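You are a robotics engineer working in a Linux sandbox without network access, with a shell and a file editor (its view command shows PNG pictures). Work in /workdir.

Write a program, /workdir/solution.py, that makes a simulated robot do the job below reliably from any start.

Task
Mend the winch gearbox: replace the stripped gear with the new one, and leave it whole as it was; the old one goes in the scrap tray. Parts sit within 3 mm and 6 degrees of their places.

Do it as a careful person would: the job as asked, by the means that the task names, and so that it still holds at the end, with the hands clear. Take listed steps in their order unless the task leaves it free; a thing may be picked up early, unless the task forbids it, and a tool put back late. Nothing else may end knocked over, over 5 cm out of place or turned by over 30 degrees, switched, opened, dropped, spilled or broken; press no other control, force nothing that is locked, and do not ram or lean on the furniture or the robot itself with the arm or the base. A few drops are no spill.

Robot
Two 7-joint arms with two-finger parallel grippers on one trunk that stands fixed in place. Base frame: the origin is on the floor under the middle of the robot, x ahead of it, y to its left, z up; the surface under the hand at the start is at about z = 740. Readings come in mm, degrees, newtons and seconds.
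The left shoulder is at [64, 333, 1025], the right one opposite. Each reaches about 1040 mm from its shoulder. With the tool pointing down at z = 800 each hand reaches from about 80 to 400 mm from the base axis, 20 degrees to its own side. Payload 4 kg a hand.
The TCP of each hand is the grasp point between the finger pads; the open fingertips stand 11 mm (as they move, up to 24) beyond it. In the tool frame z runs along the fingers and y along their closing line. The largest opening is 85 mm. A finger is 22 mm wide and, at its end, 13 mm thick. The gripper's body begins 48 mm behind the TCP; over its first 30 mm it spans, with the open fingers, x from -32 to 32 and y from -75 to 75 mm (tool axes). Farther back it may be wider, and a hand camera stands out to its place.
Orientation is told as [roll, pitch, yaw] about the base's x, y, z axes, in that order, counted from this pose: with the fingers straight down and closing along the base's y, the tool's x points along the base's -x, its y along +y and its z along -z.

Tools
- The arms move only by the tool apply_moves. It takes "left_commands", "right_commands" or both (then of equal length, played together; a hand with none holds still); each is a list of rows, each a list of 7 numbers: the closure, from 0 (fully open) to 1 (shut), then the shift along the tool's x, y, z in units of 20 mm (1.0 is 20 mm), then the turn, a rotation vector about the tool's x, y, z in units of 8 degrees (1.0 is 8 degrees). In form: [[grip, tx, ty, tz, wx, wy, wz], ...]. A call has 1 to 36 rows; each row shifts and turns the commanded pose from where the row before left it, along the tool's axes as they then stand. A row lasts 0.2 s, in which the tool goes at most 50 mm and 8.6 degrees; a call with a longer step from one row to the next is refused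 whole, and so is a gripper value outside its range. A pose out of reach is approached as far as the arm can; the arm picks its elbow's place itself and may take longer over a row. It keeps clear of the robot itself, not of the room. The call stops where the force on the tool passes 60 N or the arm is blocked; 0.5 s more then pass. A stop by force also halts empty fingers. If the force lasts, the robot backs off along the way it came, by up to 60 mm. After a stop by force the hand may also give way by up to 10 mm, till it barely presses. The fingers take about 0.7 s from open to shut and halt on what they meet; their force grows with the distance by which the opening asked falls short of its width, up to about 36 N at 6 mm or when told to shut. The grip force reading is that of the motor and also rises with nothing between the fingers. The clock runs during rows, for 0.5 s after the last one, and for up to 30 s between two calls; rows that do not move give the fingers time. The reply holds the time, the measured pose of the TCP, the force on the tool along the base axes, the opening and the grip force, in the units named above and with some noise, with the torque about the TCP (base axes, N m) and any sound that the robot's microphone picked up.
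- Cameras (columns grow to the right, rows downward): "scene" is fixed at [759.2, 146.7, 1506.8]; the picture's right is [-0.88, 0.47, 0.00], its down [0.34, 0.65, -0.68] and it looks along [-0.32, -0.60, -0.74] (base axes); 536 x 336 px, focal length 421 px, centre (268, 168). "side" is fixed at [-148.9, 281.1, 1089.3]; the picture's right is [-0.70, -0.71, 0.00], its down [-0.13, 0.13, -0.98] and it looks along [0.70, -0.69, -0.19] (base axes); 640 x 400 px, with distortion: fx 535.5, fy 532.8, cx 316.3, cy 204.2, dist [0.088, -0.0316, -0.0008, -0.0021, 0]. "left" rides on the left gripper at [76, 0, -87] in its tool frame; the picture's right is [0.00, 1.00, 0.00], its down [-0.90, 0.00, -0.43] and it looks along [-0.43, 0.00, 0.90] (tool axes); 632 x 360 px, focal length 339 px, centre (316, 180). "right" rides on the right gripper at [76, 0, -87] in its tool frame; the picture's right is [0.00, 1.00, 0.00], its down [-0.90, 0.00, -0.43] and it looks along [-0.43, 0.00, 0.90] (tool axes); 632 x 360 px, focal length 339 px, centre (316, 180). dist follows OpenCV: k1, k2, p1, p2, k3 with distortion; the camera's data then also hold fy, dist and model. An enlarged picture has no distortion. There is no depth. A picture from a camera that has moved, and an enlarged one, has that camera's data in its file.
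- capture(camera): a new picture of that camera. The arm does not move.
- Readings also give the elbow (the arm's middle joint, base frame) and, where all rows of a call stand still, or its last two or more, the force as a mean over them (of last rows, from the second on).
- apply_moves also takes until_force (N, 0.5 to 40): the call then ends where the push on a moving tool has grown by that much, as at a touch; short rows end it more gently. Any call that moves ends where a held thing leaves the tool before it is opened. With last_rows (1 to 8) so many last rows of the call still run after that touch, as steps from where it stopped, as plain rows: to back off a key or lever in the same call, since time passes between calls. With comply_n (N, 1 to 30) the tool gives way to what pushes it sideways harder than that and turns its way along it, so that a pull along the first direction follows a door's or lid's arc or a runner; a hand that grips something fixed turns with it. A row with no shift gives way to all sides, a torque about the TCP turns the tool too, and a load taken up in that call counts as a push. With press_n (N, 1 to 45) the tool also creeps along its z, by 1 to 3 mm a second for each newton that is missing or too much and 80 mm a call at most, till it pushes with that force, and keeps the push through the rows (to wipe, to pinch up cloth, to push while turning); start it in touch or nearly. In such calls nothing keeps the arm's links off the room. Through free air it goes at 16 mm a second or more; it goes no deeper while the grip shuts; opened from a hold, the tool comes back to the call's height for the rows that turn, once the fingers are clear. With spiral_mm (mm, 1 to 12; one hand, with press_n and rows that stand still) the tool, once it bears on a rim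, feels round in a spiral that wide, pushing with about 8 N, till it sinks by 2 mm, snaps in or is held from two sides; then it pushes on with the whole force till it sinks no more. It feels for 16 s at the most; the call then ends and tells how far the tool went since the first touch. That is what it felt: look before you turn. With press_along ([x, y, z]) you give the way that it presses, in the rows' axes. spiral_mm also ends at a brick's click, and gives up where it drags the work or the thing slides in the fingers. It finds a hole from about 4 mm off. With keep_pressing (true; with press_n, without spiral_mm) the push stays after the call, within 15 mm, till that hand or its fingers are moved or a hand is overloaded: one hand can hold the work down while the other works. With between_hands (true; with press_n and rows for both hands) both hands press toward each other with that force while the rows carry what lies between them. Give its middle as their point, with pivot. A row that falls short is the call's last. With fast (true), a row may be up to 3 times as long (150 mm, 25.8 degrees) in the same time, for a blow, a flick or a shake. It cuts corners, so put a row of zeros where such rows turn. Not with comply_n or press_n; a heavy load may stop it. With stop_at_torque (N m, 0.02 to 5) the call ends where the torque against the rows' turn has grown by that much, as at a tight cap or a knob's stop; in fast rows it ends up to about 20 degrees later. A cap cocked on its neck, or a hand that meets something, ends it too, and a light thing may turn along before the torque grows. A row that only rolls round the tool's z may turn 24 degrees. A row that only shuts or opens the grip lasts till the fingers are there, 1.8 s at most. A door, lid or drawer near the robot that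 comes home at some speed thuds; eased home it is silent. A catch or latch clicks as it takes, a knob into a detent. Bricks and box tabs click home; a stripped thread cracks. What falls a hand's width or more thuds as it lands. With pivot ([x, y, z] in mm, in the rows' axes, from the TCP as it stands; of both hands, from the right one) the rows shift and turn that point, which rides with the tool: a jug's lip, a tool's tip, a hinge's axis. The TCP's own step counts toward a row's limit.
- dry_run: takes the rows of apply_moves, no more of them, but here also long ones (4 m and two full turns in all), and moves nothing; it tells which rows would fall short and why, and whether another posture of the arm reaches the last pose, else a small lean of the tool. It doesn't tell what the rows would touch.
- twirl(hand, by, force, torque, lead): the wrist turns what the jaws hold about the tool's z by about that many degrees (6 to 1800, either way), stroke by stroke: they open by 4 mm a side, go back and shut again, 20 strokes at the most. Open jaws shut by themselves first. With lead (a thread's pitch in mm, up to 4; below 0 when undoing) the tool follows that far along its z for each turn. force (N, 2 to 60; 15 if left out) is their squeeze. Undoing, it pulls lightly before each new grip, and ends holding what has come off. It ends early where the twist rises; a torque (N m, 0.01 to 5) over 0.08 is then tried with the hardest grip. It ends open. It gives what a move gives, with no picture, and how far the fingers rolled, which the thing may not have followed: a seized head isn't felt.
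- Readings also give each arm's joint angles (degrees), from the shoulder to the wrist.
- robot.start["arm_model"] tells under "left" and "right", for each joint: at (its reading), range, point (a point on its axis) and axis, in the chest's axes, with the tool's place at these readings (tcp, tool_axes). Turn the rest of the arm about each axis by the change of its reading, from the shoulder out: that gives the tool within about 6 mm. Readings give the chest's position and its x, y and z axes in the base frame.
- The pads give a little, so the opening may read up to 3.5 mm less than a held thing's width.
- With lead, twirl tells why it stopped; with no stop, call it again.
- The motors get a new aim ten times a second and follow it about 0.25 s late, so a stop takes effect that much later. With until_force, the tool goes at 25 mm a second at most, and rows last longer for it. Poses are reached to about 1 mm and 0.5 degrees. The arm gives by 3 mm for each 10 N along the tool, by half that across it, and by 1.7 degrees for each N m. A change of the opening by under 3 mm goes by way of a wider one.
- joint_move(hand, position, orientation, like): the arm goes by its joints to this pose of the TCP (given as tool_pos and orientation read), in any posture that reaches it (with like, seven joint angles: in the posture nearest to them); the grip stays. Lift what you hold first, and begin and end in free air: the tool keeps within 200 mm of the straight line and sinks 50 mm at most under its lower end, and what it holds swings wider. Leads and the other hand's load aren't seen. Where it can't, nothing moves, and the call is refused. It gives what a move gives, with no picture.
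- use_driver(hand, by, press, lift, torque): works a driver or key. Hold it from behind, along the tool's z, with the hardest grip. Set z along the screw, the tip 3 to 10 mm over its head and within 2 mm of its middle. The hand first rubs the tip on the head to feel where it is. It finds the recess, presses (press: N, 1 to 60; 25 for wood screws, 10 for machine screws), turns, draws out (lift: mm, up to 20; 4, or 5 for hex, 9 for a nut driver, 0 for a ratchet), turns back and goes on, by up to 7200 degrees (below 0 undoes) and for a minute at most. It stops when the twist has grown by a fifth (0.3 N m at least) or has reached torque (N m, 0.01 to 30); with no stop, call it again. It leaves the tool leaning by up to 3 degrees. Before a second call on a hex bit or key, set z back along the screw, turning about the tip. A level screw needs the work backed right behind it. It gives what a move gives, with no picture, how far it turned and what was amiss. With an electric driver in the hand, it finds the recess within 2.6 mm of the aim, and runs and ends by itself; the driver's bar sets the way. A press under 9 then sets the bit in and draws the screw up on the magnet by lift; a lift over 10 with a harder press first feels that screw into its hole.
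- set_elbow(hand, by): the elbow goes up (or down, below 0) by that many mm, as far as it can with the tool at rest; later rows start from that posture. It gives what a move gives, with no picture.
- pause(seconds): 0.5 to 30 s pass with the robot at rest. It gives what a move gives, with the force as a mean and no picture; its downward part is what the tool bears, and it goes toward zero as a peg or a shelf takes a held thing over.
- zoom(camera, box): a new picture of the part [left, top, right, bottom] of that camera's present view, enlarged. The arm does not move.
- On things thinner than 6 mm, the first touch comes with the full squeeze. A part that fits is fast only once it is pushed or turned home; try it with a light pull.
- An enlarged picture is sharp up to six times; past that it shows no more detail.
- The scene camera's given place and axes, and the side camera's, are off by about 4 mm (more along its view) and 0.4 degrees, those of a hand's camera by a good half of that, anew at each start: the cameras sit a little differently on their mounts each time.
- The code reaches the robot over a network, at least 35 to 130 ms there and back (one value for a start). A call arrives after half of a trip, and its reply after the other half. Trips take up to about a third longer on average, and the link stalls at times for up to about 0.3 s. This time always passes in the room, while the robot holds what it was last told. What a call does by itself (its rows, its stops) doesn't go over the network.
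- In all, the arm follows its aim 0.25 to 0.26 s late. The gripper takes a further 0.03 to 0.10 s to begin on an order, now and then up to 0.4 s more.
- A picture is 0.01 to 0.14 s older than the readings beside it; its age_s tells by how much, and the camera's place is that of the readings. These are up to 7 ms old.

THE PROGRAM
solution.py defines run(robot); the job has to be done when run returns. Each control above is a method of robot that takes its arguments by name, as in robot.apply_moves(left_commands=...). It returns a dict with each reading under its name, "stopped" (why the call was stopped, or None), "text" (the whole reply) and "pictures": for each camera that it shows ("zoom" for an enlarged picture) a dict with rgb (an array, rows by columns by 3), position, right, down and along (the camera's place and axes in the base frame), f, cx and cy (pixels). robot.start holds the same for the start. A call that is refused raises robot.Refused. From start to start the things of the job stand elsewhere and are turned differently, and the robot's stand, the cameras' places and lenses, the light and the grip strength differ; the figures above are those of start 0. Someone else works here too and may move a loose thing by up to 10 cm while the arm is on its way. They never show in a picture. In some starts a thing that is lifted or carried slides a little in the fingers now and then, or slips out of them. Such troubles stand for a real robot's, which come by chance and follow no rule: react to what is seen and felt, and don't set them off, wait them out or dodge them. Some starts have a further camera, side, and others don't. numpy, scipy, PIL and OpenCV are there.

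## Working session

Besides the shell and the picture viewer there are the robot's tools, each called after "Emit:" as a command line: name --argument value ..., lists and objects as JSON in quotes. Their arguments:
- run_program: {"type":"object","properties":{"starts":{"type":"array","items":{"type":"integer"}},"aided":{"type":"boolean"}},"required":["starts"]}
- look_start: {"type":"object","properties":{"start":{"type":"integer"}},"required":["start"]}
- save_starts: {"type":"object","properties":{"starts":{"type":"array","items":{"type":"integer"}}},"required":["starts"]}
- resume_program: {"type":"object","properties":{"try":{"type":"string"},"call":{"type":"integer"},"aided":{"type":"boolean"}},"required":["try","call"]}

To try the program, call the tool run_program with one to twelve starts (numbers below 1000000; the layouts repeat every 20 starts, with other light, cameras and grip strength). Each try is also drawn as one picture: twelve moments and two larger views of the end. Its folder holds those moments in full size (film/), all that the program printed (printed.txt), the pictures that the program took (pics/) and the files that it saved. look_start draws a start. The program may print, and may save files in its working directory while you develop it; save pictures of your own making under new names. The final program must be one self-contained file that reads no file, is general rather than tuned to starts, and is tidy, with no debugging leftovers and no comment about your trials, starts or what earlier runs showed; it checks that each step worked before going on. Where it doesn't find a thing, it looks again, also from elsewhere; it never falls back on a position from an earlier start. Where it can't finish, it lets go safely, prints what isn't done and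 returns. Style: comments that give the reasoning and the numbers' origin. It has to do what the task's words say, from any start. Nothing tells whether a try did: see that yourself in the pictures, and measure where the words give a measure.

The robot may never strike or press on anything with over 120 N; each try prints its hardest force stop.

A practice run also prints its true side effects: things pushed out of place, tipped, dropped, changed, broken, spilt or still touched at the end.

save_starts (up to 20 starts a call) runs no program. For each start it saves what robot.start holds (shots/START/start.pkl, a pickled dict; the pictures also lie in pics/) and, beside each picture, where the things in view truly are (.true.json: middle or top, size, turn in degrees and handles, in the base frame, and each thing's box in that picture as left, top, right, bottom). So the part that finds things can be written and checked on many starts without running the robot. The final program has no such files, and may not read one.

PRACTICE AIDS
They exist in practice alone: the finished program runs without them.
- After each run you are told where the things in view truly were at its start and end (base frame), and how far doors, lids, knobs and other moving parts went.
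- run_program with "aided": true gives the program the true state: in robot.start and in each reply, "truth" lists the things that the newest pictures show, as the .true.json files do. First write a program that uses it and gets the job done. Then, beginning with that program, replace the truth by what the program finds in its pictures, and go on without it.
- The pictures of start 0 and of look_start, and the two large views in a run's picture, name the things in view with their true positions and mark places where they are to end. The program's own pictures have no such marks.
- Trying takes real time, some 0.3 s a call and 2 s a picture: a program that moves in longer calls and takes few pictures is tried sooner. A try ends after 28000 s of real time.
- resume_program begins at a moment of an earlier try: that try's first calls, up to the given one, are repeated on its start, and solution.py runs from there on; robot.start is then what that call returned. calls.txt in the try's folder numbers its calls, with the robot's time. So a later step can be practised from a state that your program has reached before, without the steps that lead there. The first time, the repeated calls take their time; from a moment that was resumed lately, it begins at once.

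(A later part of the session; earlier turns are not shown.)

```bash
cd /workdir; cat dev/p1.py dev/p1b.py
```

```text
"""Mend the winch gearbox with the right arm and its hand camera.

The cover is parked on the table, the stripped gear goes in the scrap tray, the new gear goes on the
shaft and the cover goes back. Parts are found by fitting their outlines to pictures. Every step is
checked by sight or touch and is repeated from a fresh look if a part has moved or slipped.
Lengths are in mm, angles in degrees, forces in newtons.
"""
from collections import namedtuple
from contextlib import suppress
from itertools import product

import cv2
import numpy as np
from scipy.ndimage import distance_transform_edt, gaussian_filter1d, maximum_filter
from scipy.optimize import least_squares
from scipy.spatial.transform import Rotation

# ---------------------------------------------------------------- the parts
# Sizes were measured from hand camera pictures. Each part has its origin under its middle, z up, and
# y along its length.

TABLE_Z = 740.0          # from the task; only a first guess, the calibration measures it
Teeth = namedtuple("Teeth", "count root tip foot head")    # radii, then half widths of a tooth
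BIG_TEETH = Teeth(32, 23.0, 26.0, 1.39, 0.77)
PINION_TEETH = Teeth(12, 7.5, 10.5, 1.23, 0.83)
GEAR_TEETH = Teeth(26, 18.0, 21.0, 1.37, 0.78)             # the stripped gear and the new one
DISC_TOP, HUB_TOP, HUB_RADIUS, BORE_RADIUS = 8.0, 22.0, 8.95, 3.3

BIG_AT, PINION_AT = (0, -30.0, 47.0), (0, 42.5, 48.0)      # middles of their top faces, in the gearbox
GEAR_SEAT, COVER_SEAT = (0, 14.0, 39.0), (0, 0, 38.0)
SHAFT_TOP = 57.5
RIM = (32.9, 67.85, 46.0)                                  # half width, half length, height
MOTOR_AT, DRUM_AT = (55, 41.5, 0), (50, -30, 0)            # these two stand out from the gearbox's side

HOUSING = (*RIM[:2], 0, RIM[2])                            # blocks: half width, half length, foot, top
MOTOR, DRUM = (22, 13, 8, 34), (18, 17, 3, 37)
COVER, HANDLE = (28.85, 63.8, 0.0, 27.8), (5.2, 17.5, 28.5, 43.7)
COVER_WALL = 2.5
TRAY_HALF, TRAY_FLOOR, TRAY_TOP = 47.5, 4.0, 22.0

X, Y, UP = np.eye(3)


# ---------------------------------------------------------------- geometry

def rotation(vector):
    """The matrix of a rotation vector given in degrees."""
    return cv2.Rodrigues(np.radians(np.asarray(vector, float)))[0]


def turn_between(a, b):
    """The rotation vector, in the axes of a, that turns the axes a into b."""
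    return Rotation.from_matrix(a.T @ b).as_rotvec(degrees=True)


def unit(v):
    return v / (np.linalg.norm(v, axis=-1, keepdims=True) + 1e-12)


def bearing(x, y):
    return np.degrees(np.arctan2(y, x))


def wrap(angle, period=360.0):
    return (angle + period / 2) % period - period / 2


class Pose:
    """An origin t and axes R (columns). `a @ b` places b, a pose or points, that is given in a."""

    def __init__(self, t=(0, 0, 0), R=None):
        self.t = np.array(t, float)
        self.R = np.eye(3) if R is None else R

    def __matmul__(self, other):
        if isinstance(other, Pose):
            return Pose(self @ other.t, self.R @ other.R)
        return np.asarray(other, float) @ self.R.T + self.t

    @property
    def inv(self):
        return Pose(-self.R.T @ self.t, self.R.T)

    @property
    def yaw(self):
        """The turn about the vertical that is left when the z axis is set plumb the shortest way."""
        R = self.R if self.R[2, 2] > 0 else self.R * [-1, 1, -1]
        return bearing(R[0, 0] + R[1, 1], R[1, 0] - R[0, 1])

    @property
    def tilt(self):
        return np.degrees(np.arccos(np.clip(self.R[2, 2], -1, 1)))

    def moved(self, shift=(0, 0, 0), turn=(0, 0, 0)):
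        """Shifted along and turned about its own axes."""
        return self @ Pose(shift, rotation(turn))

    def shifted(self, shift):
        """Shifted along the outer axes."""
        return Pose(self.t + shift, self.R)

    def varied(self, change, axes):
        """Shifted by change[:3] along the given axes, and turned by change[3:] about them."""
        return Pose(self.t + axes @ change[:3], rotation(axes @ change[3:6]) @ self.R)


def upright(position, yaw=0.0):
    return Pose(position, rotation(UP * yaw))


def tilts(step, most):
    """Turns that tip the z axis every way, in even steps of about this many degrees."""
    return [rotation(rotation(UP * towards) @ X * tilt) for tilt in range(0, most + 1, step)
            for towards in np.linspace(0, 360, int(360 * np.sin(np.radians(tilt)) / step) + 1, endpoint=False)]


# ---------------------------------------------------------------- outlines
# An outline is an array of [point, tangent] samples. Which edges show depends on where the eye is.

def lines(ends, spacing=4.0):
    """Samples on straight edges, kept off the corners, which are rounded."""
    samples = []
    for a, b in np.asarray(ends, float):
        count = max(2, int(np.linalg.norm(b - a) / spacing))
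        points = a + np.arange(1, count + 1)[:, None] / (count + 1) * (b - a)
        samples.append(np.stack([points, np.tile(unit(b - a), (count, 1))], 1))
    return np.concatenate(samples)


def circle(radius, z, count):
    spokes = np.array([rotation(UP * 360 * k / count).T for k in range(count)])
    return np.stack([radius * spokes[:, 0] + z * UP, spokes[:, 1]], 1)


def rectangle(half_x, half_y, z):
    corners = np.array([[-half_x, -half_y, z], [-half_x, half_y, z], [half_x, half_y, z], [half_x, -half_y, z]])
    return np.stack([corners, np.roll(corners, -1, 0)], 1)


def block(size, eye=None):
    """The ends of a block's edges: all twelve, or those that make its silhouette for an eye."""
    low, high = np.array([-size[0], -size[1], size[2]]), np.array([size[0], size[1], size[3]])
    ends = []
    for i, j in ((0, 1), (1, 2), (2, 0)):
        for a in (low, high):
            for b in (low, high):
                edge = np.array([low, high])
                edge[:, i], edge[:, j] = a[i], b[j]
                outward = np.sign(edge[0] - (low + high) / 2)
                if eye is None or np.prod(((eye - edge[0]) * outward)[[i, j]]) < 0:
                    ends.append(edge)
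    return np.array(ends)


def tooth_ring(teeth, z=0.0):
    """Tips, roots and flanks of all the teeth, one of which points along x."""
    between = rotation(UP * 180 / teeth.count)
    foot, head = np.array([teeth.root, teeth.foot, z]), np.array([teeth.tip, teeth.head, z])
    tooth = [[head * [1, 0, 1], Y], [between @ (foot * [1, 0, 1]), between @ Y]]
    tooth += [[(foot + along * (head - foot)) * [1, side, 1], unit(head - foot) * [1, side, 1]]
              for side in (-1, 1) for along in (0.35, 0.7)]
    return np.concatenate([np.array(tooth) @ rotation(UP * 360 * k / teeth.count).T for k in range(teeth.count)])


BIG_RING, PINION_RING, GEAR_RING = map(tooth_ring, (BIG_TEETH, PINION_TEETH, GEAR_TEETH))
GEAR_FACE = tooth_ring(GEAR_TEETH, DISC_TOP)
GEAR_UNDERSIDE = np.concatenate([GEAR_RING, circle(BORE_RADIUS, 0, 52)])    # weighs as much as the hub
HUB_END = np.concatenate([circle(HUB_RADIUS, HUB_TOP, 36), circle(BORE_RADIUS, HUB_TOP, 16)])
COVER_EDGES = np.concatenate([lines(block(COVER), 8.0), lines(block(HANDLE), 3.0)])
RIM_EDGE = lines(rectangle(*RIM))


def gear_outline(eye):
    if eye[2] < DISC_TOP / 2:
        return GEAR_UNDERSIDE
    rays = eye - GEAR_FACE[:, 0]
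    heights = np.linspace(0, HUB_TOP - DISC_TOP, 5)[:, None, None]
    passing = GEAR_FACE[:, 0] + heights * rays / np.maximum(rays[:, 2:], 1)
    past_hub = np.linalg.norm(passing[..., :2], axis=-1).min(0) > HUB_RADIUS + 1
    return np.concatenate([GEAR_FACE[past_hub], HUB_END])


def cover_outline(eye):
    """Its silhouette, and the edges of its top or of its rim, whichever is turned to the eye."""
    ends = np.concatenate([block(COVER, eye), rectangle(COVER[0], COVER[1], COVER[3] if eye[2] > 0 else 0)])
    ends = np.unique(np.sort(ends, axis=1), axis=0)
    return np.concatenate([lines(ends), lines(block(HANDLE, eye), 2.0)])


# ---------------------------------------------------------------- pictures

FINGER_HALF = 11.0       # half of a finger's width


def fingertip(gap):
    """How far the fingertips stand beyond the TCP: they swing forward as they shut."""
    return np.interp(gap, [17, 32, 53, 85], [24.3, 23.3, 20.3, 11.0])


def finger_blocks(gap):
    """Corners, in the tool's axes, of blocks that enclose the fingers and their linkages."""
    tip, pad = fingertip(gap), gap / 2 - 0.5

    def section(half_x, thickness, z):
        return [[x, y, z] for x in (-half_x, half_x) for y in (pad, pad + thickness)]

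    blocks = [section(11.5, 9, tip) + section(12, 18, tip - 38),
              section(14, 18, tip - 32) + section(20, 40, tip - 55) + section(20, 45, -48)]
    return [np.array(corners) * [1, side, 1] for corners in blocks for side in (-1, 1)]


class View:
    """A picture of the hand camera, with where the camera was and which pixels the fingers leave clear."""

    def __init__(self, picture, tool, gap, mount):
        self.rgb = picture["rgb"].astype(np.float32)
        self.f = picture["f"]
        self.centre = np.array([picture["cx"], picture["cy"]]) - 0.5      # pixel centres lie at halves
        self.tool, self.camera = tool, tool @ mount
        self.clear = ~self.covered([tool @ corners for corners in finger_blocks(gap)])

    def project(self, points, camera=None):
        p = (camera or self.camera).inv @ points
        return self.f * p[..., :2] / np.maximum(p[..., 2:], 1.0) + self.centre

    def back_project(self, pixels, z):
        """Where the rays through these pixels meet the level z."""
        slopes = (np.asarray(pixels, float) - self.centre) / self.f
        rays = np.concatenate([slopes, np.ones_like(slopes[..., :1])], -1) @ self.camera.R.T
        return self.camera.t + rays * (z - self.camera.t[2]) / np.minimum(rays[..., 2:], -0.1)

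    def scale(self, point):
        """Pixels per mm at a point."""
        return self.f / max((self.camera.inv @ point)[2], 1.0)

    def covered(self, bodies):
        """The pixels that these convex bodies, given by their corners, cover."""
        mask = np.zeros(self.rgb.shape[:2], np.uint8)
        for corners in bodies:
            pixels = np.clip(self.project(corners), -1e4, 1e4).round().astype(np.int32)
            cv2.fillConvexPoly(mask, cv2.convexHull(pixels), 1)
        return mask > 0

    def shows(self, pixels):
        return sample(self.clear.astype(np.float32), pixels) > 0.99

    def brightness(self):
        """Of each pixel, against the picture's median, since the light differs from day to day."""
        return self.rgb.max(-1) / np.median(self.rgb.max(-1)[self.clear])

    def colours(self, points):
        """The colours seen at these points, and which of the points are in sight."""
        pixels = self.project(points)
        return sample(self.rgb, pixels), self.shows(pixels)


def sample(image, pixels):
    """The image at an array of (column, row) places; zero outside it."""
    places = np.asarray(pixels, np.float32).reshape(len(pixels), -1, 2)
    return cv2.remap(image, places, None, cv2.INTER_LINEAR).reshape(pixels.shape[:-1] + image.shape[2:])


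def blur(image, sigma):
    return cv2.GaussianBlur(image, (0, 0), sigma).reshape(image.shape)


def hue(rgb):
    """The log ratios of red to green and of green to blue, which shade changes little."""
    return -np.diff(np.log(rgb + 4), axis=-1)


def plane_grid(half, step):
    x, y = (np.arange(-round(h / step), round(h / step) + 1) * step for h in half)
    return np.stack(np.broadcast_arrays(x[:, None], y[None, :], 0.0), -1)


def peaks(values, apart, count):
    """Indices of the highest local maxima, the highest first."""
    found = np.argwhere((values == maximum_filter(values, apart)) & (values > 0))
    return sorted(map(tuple, found), key=lambda at: -values[at])[:count]


def find_rings(view, plane, half, teeth, count=1, step=0.5):
    """Rings of these teeth on a plane, within `half` of its origin: a list of (clarity, pose).

    The picture is laid on the plane and correlated with a wave that runs round a circle once per
    tooth. The size of the reply tells a ring whatever its colour, and the angle where its teeth point.
    """
    grid = plane_grid(np.broadcast_to(half, 2) + teeth.tip + 2, step)
    rgb, seen = view.colours(plane @ grid)
    level, seen = np.log(rgb + 12), seen.astype(np.float32)[..., None]
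    detail = seen * (level - blur(level * seen, 1.5 / step) / (blur(seen, 1.5 / step) + 1e-3))
    detail /= np.sqrt(blur((detail ** 2).mean(2, keepdims=True), 2 / step) + 0.03 ** 2)   # 3 % is grain
    offsets = plane_grid([teeth.tip + 1] * 2, step) @ [1, 1j, 0]
    band = np.exp(-((np.abs(offsets) - (teeth.root + teeth.tip) / 2) / 1.35) ** 4)
    wave = band * np.exp(1j * teeth.count * np.angle(offsets)) / band.sum()
    reply = cv2.filter2D(detail, -1, wave.real) + 1j * cv2.filter2D(detail, -1, wave.imag)
    clarity = np.sqrt((np.abs(reply) ** 2).mean(2)) * (np.abs(grid[..., :2]) <= half).all(-1)
    return [(clarity[at], plane.moved(grid[at], UP * np.angle(reply[at].sum(), deg=True) / teeth.count))
            for at in peaks(clarity, int(teeth.tip / step), count)]


def find_edges(view, pixels, normals, reach):
    """For each pixel the offset along its normal to the likeliest edge, and that edge's strength, 0 to 1."""
    steps = np.arange(-reach - 2, reach + 2.1, 0.5)
    beside = np.array([-1, 0, 1])[:, None] * (normals[:, ::-1] * [1, -1])[:, None, None]
    patch = sample(view.rgb, pixels[:, None, None] + steps[:, None, None] * normals[:, None, None] + beside)
    patch /= patch.mean(axis=(1, 2, 3), keepdims=True) + 12          # contrast, so that shade matters little
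    across = 2 * gaussian_filter1d(patch.mean(2), 1.5, axis=1, order=1, mode="nearest")
    along = gaussian_filter1d(patch[:, :, 2] - patch[:, :, 0], 1.5, axis=1, mode="nearest") / 2
    slope = np.sqrt((across ** 2).mean(2))
    net = np.maximum(slope ** 2 - (along ** 2).mean(2), 0)           # an edge that crosses ours counts nothing
    strength = net / (net + 0.025 ** 2)
    merit = strength * net ** 0.15 * np.exp(-(steps / reach) ** 2) * (slope == maximum_filter(slope, (1, 3)))
    rows, best = np.arange(len(pixels)), merit[:, 4:-4].argmax(1) + 4
    before, at, after = slope[rows, best - 1], slope[rows, best], slope[rows, best + 1]
    offset = steps[best] + np.clip((after - before) / (4 * (2 * at - before - after) + 1e-9), -0.5, 0.5)
    return offset, strength[rows, best] * (merit[rows, best] > 0)


def fit(views, scene, sigma, reaches):
    """Adjust the unknowns of a scene till its outlines lie on the pictures' edges.

    scene(x, view) gives the camera and a list of (outline function, pose). The unknowns x start at
    zero and are expected within sigma of it. Each round looks for edges within one of the reaches.
    Returns x and the support: the share of the visible outline that has an edge on it.
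    """
    sigma = np.asarray(sigma, float)
    x, free = np.zeros(len(sigma)), np.flatnonzero(sigma)
    for reach in reaches:
        hessian, pull = np.diag(sigma[free] ** -2), -x[free] / sigma[free] ** 2
        backed = visible = 0
        for view in views:
            camera, parts = scene(x, view)
            outlines = [outline(pose.inv @ camera.t) for outline, pose in parts]

            def pixels_at(x, ahead=0.0):
                camera, parts = scene(x, view)
                points = [pose @ (o[:, 0] + ahead * o[:, 1]) for o, (_, pose) in zip(outlines, parts)]
                return view.project(np.concatenate(points), camera)

            pixels = pixels_at(x)
            normals = unit(pixels_at(x, 0.1) - pixels)[:, ::-1] * [1, -1]
            span = max(2.0, reach * view.scale(parts[0][1].t))
            offset, strength = find_edges(view, pixels, normals, span)
            shown = view.shows(pixels + span * normals) & view.shows(pixels - span * normals)
            weight = shown * strength / (1 + (3 * offset / span) ** 2)
            backed, visible = backed + weight.sum(), visible + shown.sum()
            slopes = np.array([((pixels_at(x + 1e-3 * e) - pixels) * normals).sum(1) / 1e-3
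                               for e in np.eye(len(x))[free]])
            weight = weight / span ** 2           # neighbouring samples err alike, so each is trusted little
            hessian, pull = hessian + slopes * weight @ slopes.T, pull + slopes @ (weight * offset)
        x[free] += np.linalg.solve(hessian, pull)
    return x, backed / max(visible, 30 * len(views))


def refine(views, outline, pose, sigma, reaches, axes=np.eye(3)):
    """Fit one part, shifting it along and turning it about the given axes: (support, pose).

    Views from different postures of the arm disagree by some 0.3 mm, so each may slide by that much.
    """
    def scene(x, view):
        slide = x[6:].reshape(-1, 2)[views.index(view)]
        return view.camera.moved([*slide, 0]), [(outline, pose.varied(x, axes))]

    x, support = fit(views, scene, [*sigma, *np.full(2 * len(views), 0.3 * (len(views) > 1))], reaches)
    return support, pose.varied(x, axes)


def edge_directions(view):
    """At each pixel the direction across its edge as a doubled angle, so that light and dark may swap."""
    down, right = np.gradient(blur(np.log(view.rgb + 12), 1.0), axis=(0, 1))
    doubled = ((right + 1j * down) ** 2).mean(2)
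    doubled *= view.clear / (np.abs(doubled) + 0.02 ** 2)
    return np.dstack([doubled.real, doubled.imag]).astype(np.float32)


def search(views, outline, starts, sigma, axes=np.eye(3)):
    """Like refine, but from farther off: scatter poses about the best ones, ever more narrowly."""
    fields = [edge_directions(view) for view in views]
    outlines = [outline(starts[0].inv @ view.camera.t) for view in views]
    middle, random = outlines[0][:, 0].mean(0), np.random.default_rng(0)
    t, R = np.array([pose @ middle for pose in starts]), np.array([pose.R for pose in starts])
    for spread in 0.7 ** np.arange(8)[:, None] * sigma:
        parents = np.arange(max(1500, len(t))) % len(t)
        change = random.normal(size=(len(parents), 6)) * spread
        change[:len(t)] = 0
        t = t[parents] + change[:, :3] @ axes.T
        R = Rotation.from_rotvec(change[:, 3:] @ axes.T, degrees=True).as_matrix() @ R[parents]
        mismatch = 0
        for view, field, samples in zip(views, fields, outlines):
            points = t[:, None] + (samples[:, 0] - middle) @ R.transpose(0, 2, 1)
            pixels = view.project(points)
            along = (view.project(points + 0.1 * samples[:, 1] @ R.transpose(0, 2, 1)) - pixels) @ [1, 1j]
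            across = sample(blur(field, 0.5 + 0.3 * spread[0] * view.scale(t[0])), pixels) @ [1, 1j]
            mismatch = mismatch + (across * along.conj() / along).real.mean(1)
        best = np.argsort(mismatch)[:60]
        t, R = t[best], R[best]
    poses = starts[0], Pose(t[0], R[0]).moved(-middle)
    return best_of(refine(views, outline, pose, sigma, (1.5, 1, 0.7), axes) for pose in poses)


def best_of(findings):
    """The best of some (score, pose) pairs."""
    return max(findings, key=lambda finding: finding[0], default=(0.0, None))


# ---------------------------------------------------------------- finding things in pictures

FOUND = 0.5              # the support from which a fit counts: right ones get 0.6 to 0.9, wrong ones about 0.3
SURE = 0.65              # and that from which no better one is looked for


def find_box(view, big_gear):
    """The gearbox whose big gear is near this point, if the pinion is seen at its distance beside it."""
    clarity, big = best_of(find_rings(view, upright(big_gear), 12, BIG_TEETH))
    if clarity < 0.2:
        return None
    apart = PINION_AT[1] - BIG_AT[1]
    for clarity, pinion in find_rings(view, upright(big.t + UP * (PINION_AT[2] - BIG_AT[2])), 80, PINION_TEETH, 4):
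        line = pinion.t - big.t
        if clarity > 0.25 and abs(np.linalg.norm(line) - apart) < 4:
            return upright(big.t, bearing(line[1], -line[0])).moved(-np.array(BIG_AT))
    return None


def calibrate(views, mount, box):
    """The camera's true mount and the gearbox's pose, from views of it from several sides.

    A first fit to the middles of the two fixed gears brings the outlines near enough for a fit to edges.
    """
    sigma = np.array([2, 2, 3, 0.3, 0.3, 0.3, 10, 10, 1, 5])      # mount: as the task gives it; then the box

    def unpack(x):
        return mount.moved(x[:3], x[3:6]), box.moved(x[6:9], UP * x[9])

    gears = ((BIG_AT, BIG_TEETH, BIG_RING), (PINION_AT, PINION_TEETH, PINION_RING))
    rings = [[best_of(find_rings(view, box.moved(at), 10, teeth))[1] or box.moved(at) for at, teeth, _ in gears]
             for view in views]

    def misses(x):
        mount, box = unpack(x)
        errors = [(view.project(box @ at, view.tool @ mount) - view.project(ring.t)) / view.scale(ring.t)
                  for view, seen in zip(views, rings) for ring, (at, _, _) in zip(seen, gears)]
        return np.concatenate([np.ravel(errors) / 0.3, x / sigma])

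    mount, box = unpack(least_squares(misses, np.zeros(10), loss="soft_l1").x)
    phases = [np.angle(sum(np.exp(1j * np.radians(ring.yaw * teeth.count)) for ring in seen), deg=True) / teeth.count
              for seen, (_, teeth, _) in zip(zip(*rings), gears)]

    def scene(x, view):
        mount, box = unpack(x)
        parts = [(lambda eye, ring=ring: ring, upright(box @ at, phase + turn))
                 for (at, _, ring), phase, turn in zip(gears, phases, x[10:])]
        return view.tool @ mount, parts + [(lambda eye: RIM_EDGE, box)]

    x, support = fit(views, scene, [*sigma, 2, 4], (1, 0.8, 0.6, 0.5))
    return (support, *unpack(x))


def find_table_edge(view, box):
    """The y of the table's right edge, where the wall is: the sharpest long line beside the gearbox."""
    grid = plane_grid((130, 90), 2.0) + box.t + [-150, -170, 0]
    rgb, seen = view.colours(grid)
    seen = cv2.erode(seen.astype(np.uint8), np.ones((1, 9)))
    slope = gaussian_filter1d(np.log(rgb + 12), 1, axis=1, order=1) * seen[..., None]
    sharpness = np.linalg.norm(np.median(slope, 0), axis=-1)
    return grid[0, sharpness.argmax(), 1] if sharpness.max() > 0.1 else None


def find_tray(view, plane, wood):
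    """The red square of the tray's size on a plane: (share of it that is seen red, pose)."""
    step = 2.0
    grid = plane_grid((300, 300), step)
    rgb, seen = view.colours(plane @ grid)
    tint = hue(rgb) - wood
    red = np.where(tint[..., 0] > 0.4 + np.maximum(tint[..., 1], 0), 1, -1) * seen      # orange cloth isn't
    findings = []
    for yaw in range(0, 90, 5):
        reach = np.abs(plane_grid((80, 80), step) @ rotation(UP * yaw)).max(-1)
        square = 2.0 * (reach < TRAY_HALF) - (reach < TRAY_HALF + 8)
        match = cv2.filter2D(red.astype(np.float32), -1, square / np.abs(square).sum())
        at = np.unravel_index(match.argmax(), match.shape)
        findings.append((match[at], plane.moved(grid[at] - UP * TRAY_TOP, UP * yaw)))
    return best_of(findings)


def find_spots(views, masks, points, radius, count):
    """Where on a grid of points the views' masks show a lone patch of about this radius: (score, point)s."""
    score = 0
    for view, mask in zip(views, masks):
        size, mask = radius * view.scale(points.reshape(-1, 3).mean(0)), np.float32(mask * view.clear)
        score = score + sample(blur(mask, 0.7 * size) - blur(mask, 1.6 * size), view.project(points)) / len(views)
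    return [(score[at], points[at]) for at in peaks(score, 15, count) if score[at] > 0.04]


def fit_teeth(views, planes, reach):
    """The gear that has one face or the other on one of these planes, near its origin: (support, pose)."""
    def faces(view, plane):
        return unit(view.camera.t - plane.t) @ plane.R[:, 2] > 0.3       # more aslant, the teeth run together

    findings = []
    for view in views:
        rings = [ring for plane in planes if faces(view, plane)
                 for ring in find_rings(view, plane, reach, GEAR_TEETH, 1, 0.6)]
        for _, ring in sorted(rings, key=lambda found: -found[0])[:4]:
            support, ring = search([view], lambda eye: GEAR_RING, [ring], [1, 1, 4, 4, 4, 2], view.camera.R)
            if support > 0.3 and faces(view, ring):
                facing = [other for other in views if faces(other, ring)]
                findings += [refine(facing, gear_outline, pose, [3] * 6, (2, 1.5, 1, 0.7, 0.5))
                             for pose in (ring.moved(-UP * DISC_TOP), ring.moved(turn=X * 180))]
    return best_of(findings)
```

```bash
cd /workdir; cat dev/p2.py dev/p2b.py
```

```text
# ---------------------------------------------------------------- the arm

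DOWN = np.diag([-1.0, 1.0, -1.0])      # the tool's axes when its orientation reads zero
OPEN = 85.0
LEAST_YAW = -55.0                      # the wrist's last joint goes about once round from here upward


class Setback(Exception):
    """A step went wrong; the message tells how."""


def tool_pose(position, yaw=0.0, lean=0.0):
    """Fingers down. The lean is about their closing line and takes the wrist to the camera's side."""
    return upright(position, yaw) @ Pose(R=rotation(-lean * Y) @ DOWN)


def wrist_yaw(tool):
    return (tool.yaw - LEAST_YAW) % 360 + LEAST_YAW


def way(start, goal, step=25.0):
    """Poses on the straight way to a goal, one for each row, that never cross the wrist's end stop."""
    first, last = (np.array([*pose.t, wrist_yaw(pose), *turn_between(tool_pose(pose.t, pose.yaw).R, pose.R)])
                   for pose in (start, goal))
    change = last - first
    turn = abs(change[3]) + np.linalg.norm(change[4:])
    count = int(max(np.linalg.norm(change[:3]) / step, turn / 7.5)) + 1
    return [tool_pose(p[:3], p[3]).moved(turn=p[4:]) for p in np.linspace(first, last, count + 1)[1:]]


def hand_points(gap):
    """Points all over the outside of the hand and wrist, in the tool's axes."""
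    fingers = [(corners[:, None] + corners).reshape(-1, 3) / 2 for corners in finger_blocks(gap)]
    body = [circle(radius, z, 12)[:, 0] for radius, z in ((32, -48), (48, -100), (48, -230), (70, -260), (70, -350))]
    camera = block((16, 16, -16, 16)).reshape(-1, 3) + [76, 0, -87]
    return np.concatenate([*fingers, *body, camera])


def distance_to(points, pose, size):
    """The least distance from these points to a block; below zero if one is inside."""
    local = pose.inv @ points - UP * (size[2] + size[3]) / 2
    beyond = np.abs(local) - [size[0], size[1], (size[3] - size[2]) / 2]
    return (np.linalg.norm(np.maximum(beyond, 0), axis=-1) + np.minimum(beyond.max(-1), 0)).min()


class Hand:
    """Moves one hand. Rows count on from the commanded pose, so that is kept beside the measured one."""

    def __init__(self, robot, side):
        self.robot, self.side = robot, side
        self.read(robot.start)
        self.aim, self.closure = self.pose, 0.0
        self.held_gap = None                       # the opening on a held part; None while none is held
        model = robot.start["arm_model"][side]
        joints = np.array([*model["point"][1::2], model["tcp"]])       # shoulder, elbow, wrist, TCP
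        self.shoulder = robot.start["chest position"] + joints[0] @ robot.start["chest axes"]
        self.links = np.linalg.norm(np.diff(joints, axis=0), axis=1)

    def read(self, reply):
        turn = Rotation.from_euler("xyz", reply[f"{self.side}_orientation"], degrees=True)
        self.pose = Pose(reply[f"{self.side}_tool_pos"], turn.as_matrix() @ DOWN)
        self.gap, self.joints = reply[f"{self.side}_finger_gap"], reply[f"{self.side}_joint angles"]
        self.elbow, self.stopped = reply[f"{self.side}_elbow"], reply.get("stopped") or ""

    def posture(self, tool):
        """With the elbow at its highest: its place, and the degrees by which the arm is then strained.

        Beside the joints' ends, an upright upper arm and a straight wrist or elbow count as strain:
        two axes fall in line there, and the arm swings its elbow out to get by.
        """
        upper, fore, hand = self.links
        line = tool @ (-UP * hand) - self.shoulder
        span, outward = np.linalg.norm(line), unit(line * [1, 1, 0])
        forward = np.arccos(line[2] / span) - np.arccos(min((upper ** 2 + span ** 2 - fore ** 2) / (2 * upper * span), 1))
        elbow = upper * (np.sin(forward) * outward + np.cos(forward) * UP)
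        forearm = line - elbow
        bend = bearing(-forearm[2], forearm @ outward) - bearing(-tool.R[2, 2], tool.R[:, 2] @ outward)
        twist = wrist_yaw(tool) - bearing(*outward[:2])
        twist += wrap(bearing(*-forearm @ tool.R[:, :2]) - twist)
        values = np.array([np.degrees(forward), span / 4, bend, twist])       # 4 mm of span are about a degree
        easy = np.clip(values, [6, 275 / 4, 12, -30], [110, (upper + fore - 20) / 4, 108, 345])
        return self.shoulder + elbow, np.abs(values - easy).sum()

    def strain(self, tool):
        return self.posture(tool)[1]

    def raise_elbow(self):
        """Swing the elbow back up where it has drifted far, or at all toward the wall on the right."""
        if not -25 < self.elbow[1] - self.posture(self.pose)[0][1] < 110:
            with suppress(self.robot.Refused):
                self.read(self.robot.set_elbow(hand=self.side, by=100))

    def commands(self, poses):
        steps = [before.inv @ after for before, after in zip([self.aim] + poses, poses)]
        rows = [[self.closure, *step.t / 20, *turn_between(np.eye(3), step.R) / 8] for step in steps]
        return {f"{self.side}_commands": np.array(rows).tolist()}

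    def reaches(self, poses):
        """A dry run takes 36 rows, but long ones, so the poses are thinned out evenly."""
        poses = poses[::-(len(poses) // 36 + 1)][::-1]
        return "every row is in reach" in self.robot.dry_run(**self.commands(poses))["text"]

    def play(self, poses, **options):
        """Pass through the poses, a row for each. Tells whether the hand got to the last one."""
        for first in range(0, len(poses), 36):
            batch = poses[first:first + 36]
            reply = self.robot.apply_moves(**self.commands(batch), **options)
            self.read(reply)
            miss = batch[-1].inv @ self.pose
            short = np.linalg.norm(miss.t) > 8 or np.linalg.norm(turn_between(batch[-1].R, self.pose.R)) > 3
            halted = bool(self.stopped) or short
            self.aim = self.pose if halted or "press_n" in options else batch[-1]
            if self.held_gap is not None and (self.gap < self.held_gap / 2 - 1 or "left the tool" in self.stopped):
                self.held_gap = None
                raise Setback("the part slipped out of the fingers")
            if halted:
                return False
        return True

    def follow(self, poses, exact=True):
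        """Move through free air. Two rows at rest end it, so that pictures agree with the reading."""
        if not self.play(poses + poses[-1:] * 2) and (exact or self.stopped):
            raise Setback("the hand was held up on its way")

    def move(self, goal, step=25.0):
        self.follow(way(self.aim, goal, step))

    def feel(self, goal, force, step=3.0):
        """Move gently. Tells whether the hand touched something on the way."""
        return not self.play(way(self.aim, goal, step), until_force=force)

    def press(self, poses, force, **options):
        """Push straight down with this force while passing through the poses."""
        self.play(poses, press_n=force, press_along=(-UP @ self.aim.R).tolist(), **options)

    def unfold(self):
        """Near the shoulder the arm can fold over backward, and then it falls short of far places."""
        if self.joints[1] < 0:
            turn = Rotation.from_matrix(self.aim.R @ DOWN).as_euler("xyz", degrees=True)
            with suppress(self.robot.Refused):
                self.read(self.robot.joint_move(hand=self.side, position=self.aim.t.tolist(),
                                                orientation=turn.tolist(), like=[0, 30, 0, 80, 0, 70, -150]))
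                self.aim = self.pose

    def open(self, width):
        self.held_gap, self.closure = None, 1 - min(width / OPEN, 1)
        self.play([self.aim])

    def shut_on(self, width):
        self.closure = 1.0
        self.play([self.aim])
        if not 0.9 * width - 4 < self.gap < width + 4:       # the pads give by up to 3.5 mm
            raise Setback("the fingers did not shut on the part")
        self.held_gap = self.gap


# ---------------------------------------------------------------- the loose parts

def ramp(value, none, full):
    return np.clip((value - none) / (full - none), 0, 1)


def pinches(shoulder, yaws, most_lean):
    """Poses of the tool on what stands on a shoulder: the fingertips' lowest corner stays 3.5 mm over that."""
    for yaw in yaws:
        for lean in range(-most_lean, most_lean + 1, 12):
            corner = np.array([FINGER_HALF * np.sign(lean), 0, fingertip(25)])
            beside = corner[0] * np.cos(np.radians(2 * lean))       # so that the pads cover the middle
            yield shoulder @ upright(UP * 3.5, yaw) @ tool_pose(-X * beside, 0, lean).moved(-corner)


class Part:
    """A loose part. It has a mark, a patch of telling colour, by which it is spotted wherever it lies.

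    Each kind tells how much the pixels of a view look like its mark (marks), fits itself to close views
    (fit_near a pose, or fit_anyhow about its mark) and lists poses of the tool on it, with widths (holds).
    """

    def __init__(self, name):
        self.name = name
        self.pose = None                           # as it was seen last; None if that no longer holds
        self.whereabouts = None                    # the last that is known of it; a search begins there
        self.parking = None                        # its place on the table

    def seen_at(self, pose):
        self.pose = self.whereabouts = pose

    def shows_mark(self, view, pose, wood):
        pixels = view.project(pose @ self.mark)
        marked = sample(np.float32(self.marks(view, wood)), pixels)[view.shows(pixels)]
        return marked.size > 0 and marked.mean() > 0.25

    def sits_at(self, seat):
        """Within half of the task's 3 mm and 6 degrees."""
        return np.linalg.norm(self.pose.t - seat.t) < 1.5 and self.pose.tilt < 3


class Gear(Part):
    blocks = [(GEAR_TEETH.tip, GEAR_TEETH.tip, 0.0, DISC_TOP), (HUB_RADIUS, HUB_RADIUS, DISC_TOP, HUB_TOP)]
    hull = np.concatenate([circle(size[0], z, 16)[:, 0] for size in blocks for z in size[2:]])
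    mark, mark_radius, radius = circle(14, DISC_TOP / 2, 24)[:, 0], 17.0, 25.0
    outline = staticmethod(gear_outline)

    def __init__(self, name, brass):
        super().__init__(name)
        self.brass = brass

    def marks(self, view, wood):
        """Against the wood, brass is yellow and white is blue. The tray is redder, the gearbox greener."""
        red, yellow = np.moveaxis(hue(view.rgb) - wood, -1, 0)
        if self.brass:
            return ramp(yellow, 0.2, 0.45) * ramp(red, 0.55, 0.35) * ramp(red, -0.15, -0.05)
        return (ramp(yellow, -0.08, -0.2) * ramp(red, 0.35, 0.2) * ramp(red, -0.35, -0.25)
                * ramp(view.brightness(), 0.25, 0.5))

    def fit_near(self, views, pose):
        return fit_teeth(views, [pose.moved(UP * DISC_TOP)], 20)

    def fit_anyhow(self, views, spot):
        flat = fit_teeth(views, [Pose(spot)], 20)
        return flat if flat[0] > SURE else fit_teeth(views, [Pose(spot, R) for R in tilts(12, 108)], 20)

    def holds(self):
        """By the hub. If it lies far over, also across the disc, or by the disc's two faces."""
        yaws = range(0, 360, 15)
        for hold in pinches(Pose(UP * DISC_TOP), yaws, 84):
            yield hold, 2 * HUB_RADIUS
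        for yaw in yaws if self.pose.tilt > 30 else ():
            middle = upright(UP * DISC_TOP / 2, yaw)
            for lean in range(-180, 180, 10):
                yield middle @ tool_pose((0, 0, 0), 0, lean).moved(-UP * 17), 2 * GEAR_TEETH.tip
            for hold in pinches(middle.moved(turn=X * 90).moved(UP * (HUB_RADIUS - 1.5)), (0, 180), 0):
                yield hold, DISC_TOP


class Cover(Part):
    blocks = [COVER, HANDLE]
    hull = np.concatenate([block(size).reshape(-1, 3) for size in blocks])
    mark, mark_radius, radius = np.linspace([0, -12, 37], [0, 12, 37], 9), 10.0, 75.0
    outline = staticmethod(cover_outline)

    def marks(self, view, wood):
        """The handle is black, or dark grey through the cover. The gearbox's shaded sides are green."""
        return ramp(np.log(view.brightness() + 0.01), 0, -1.5) * ramp(hue(view.rgb)[..., 0] - wood[0], -0.4, -0.28)

    def fit_near(self, views, pose):
        return search(views, cover_outline, [pose], [2] * 6)

    def fit_anyhow(self, views, spot):
        """Try it standing, propped up, on either side, rolled over on its handle, and then any way over.

        Its ends are alike, so it counts as turned the lesser way.
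        """
        findings = []
        over = [rotation(X * pitch) @ rotation(Y * roll) for pitch in range(-20, 21, 10) for roll in range(60, 301, 8)]
        for lies in ([np.eye(3)], tilts(8, 56), *([rotation(Y * roll)] for roll in (145, -145, 90, -90, 180)), over):
            starts = [(upright(spot, yaw) @ Pose(R=R)).moved(-self.mark.mean(0))
                      for R in lies for yaw in range(-90, 90, 4)]
            _, pose = search(views, lambda eye: COVER_EDGES, starts, [4, 4, 4, 3, 3, 3])
            pose = pose.moved(turn=UP * 180 * (pose.R[:, 1] @ self.whereabouts.R[:, 1] < 0))
            findings.append(refine(views, cover_outline, pose, [2] * 6, (2, 1.5, 1, 0.7)))
            if findings[-1][0] > SURE:
                break
        return best_of(findings)

    def holds(self):
        """By the handle. If that is underneath, by an end wall, with one finger inside."""
        for yaws, width in (((0, 180), 2 * HANDLE[1]), ((90, 270), 2 * HANDLE[0])):
            for hold in pinches(Pose(UP * COVER[3]), yaws, 84):
                yield hold, width
        for end in (-1, 1) if self.pose.tilt > 110 else ():
            inside = Pose([0, end * (COVER[1] - COVER_WALL / 2), 20]).moved(turn=Y * 180)
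            for hold in pinches(inside, (0, 180), 48):
                yield hold, COVER_WALL
```

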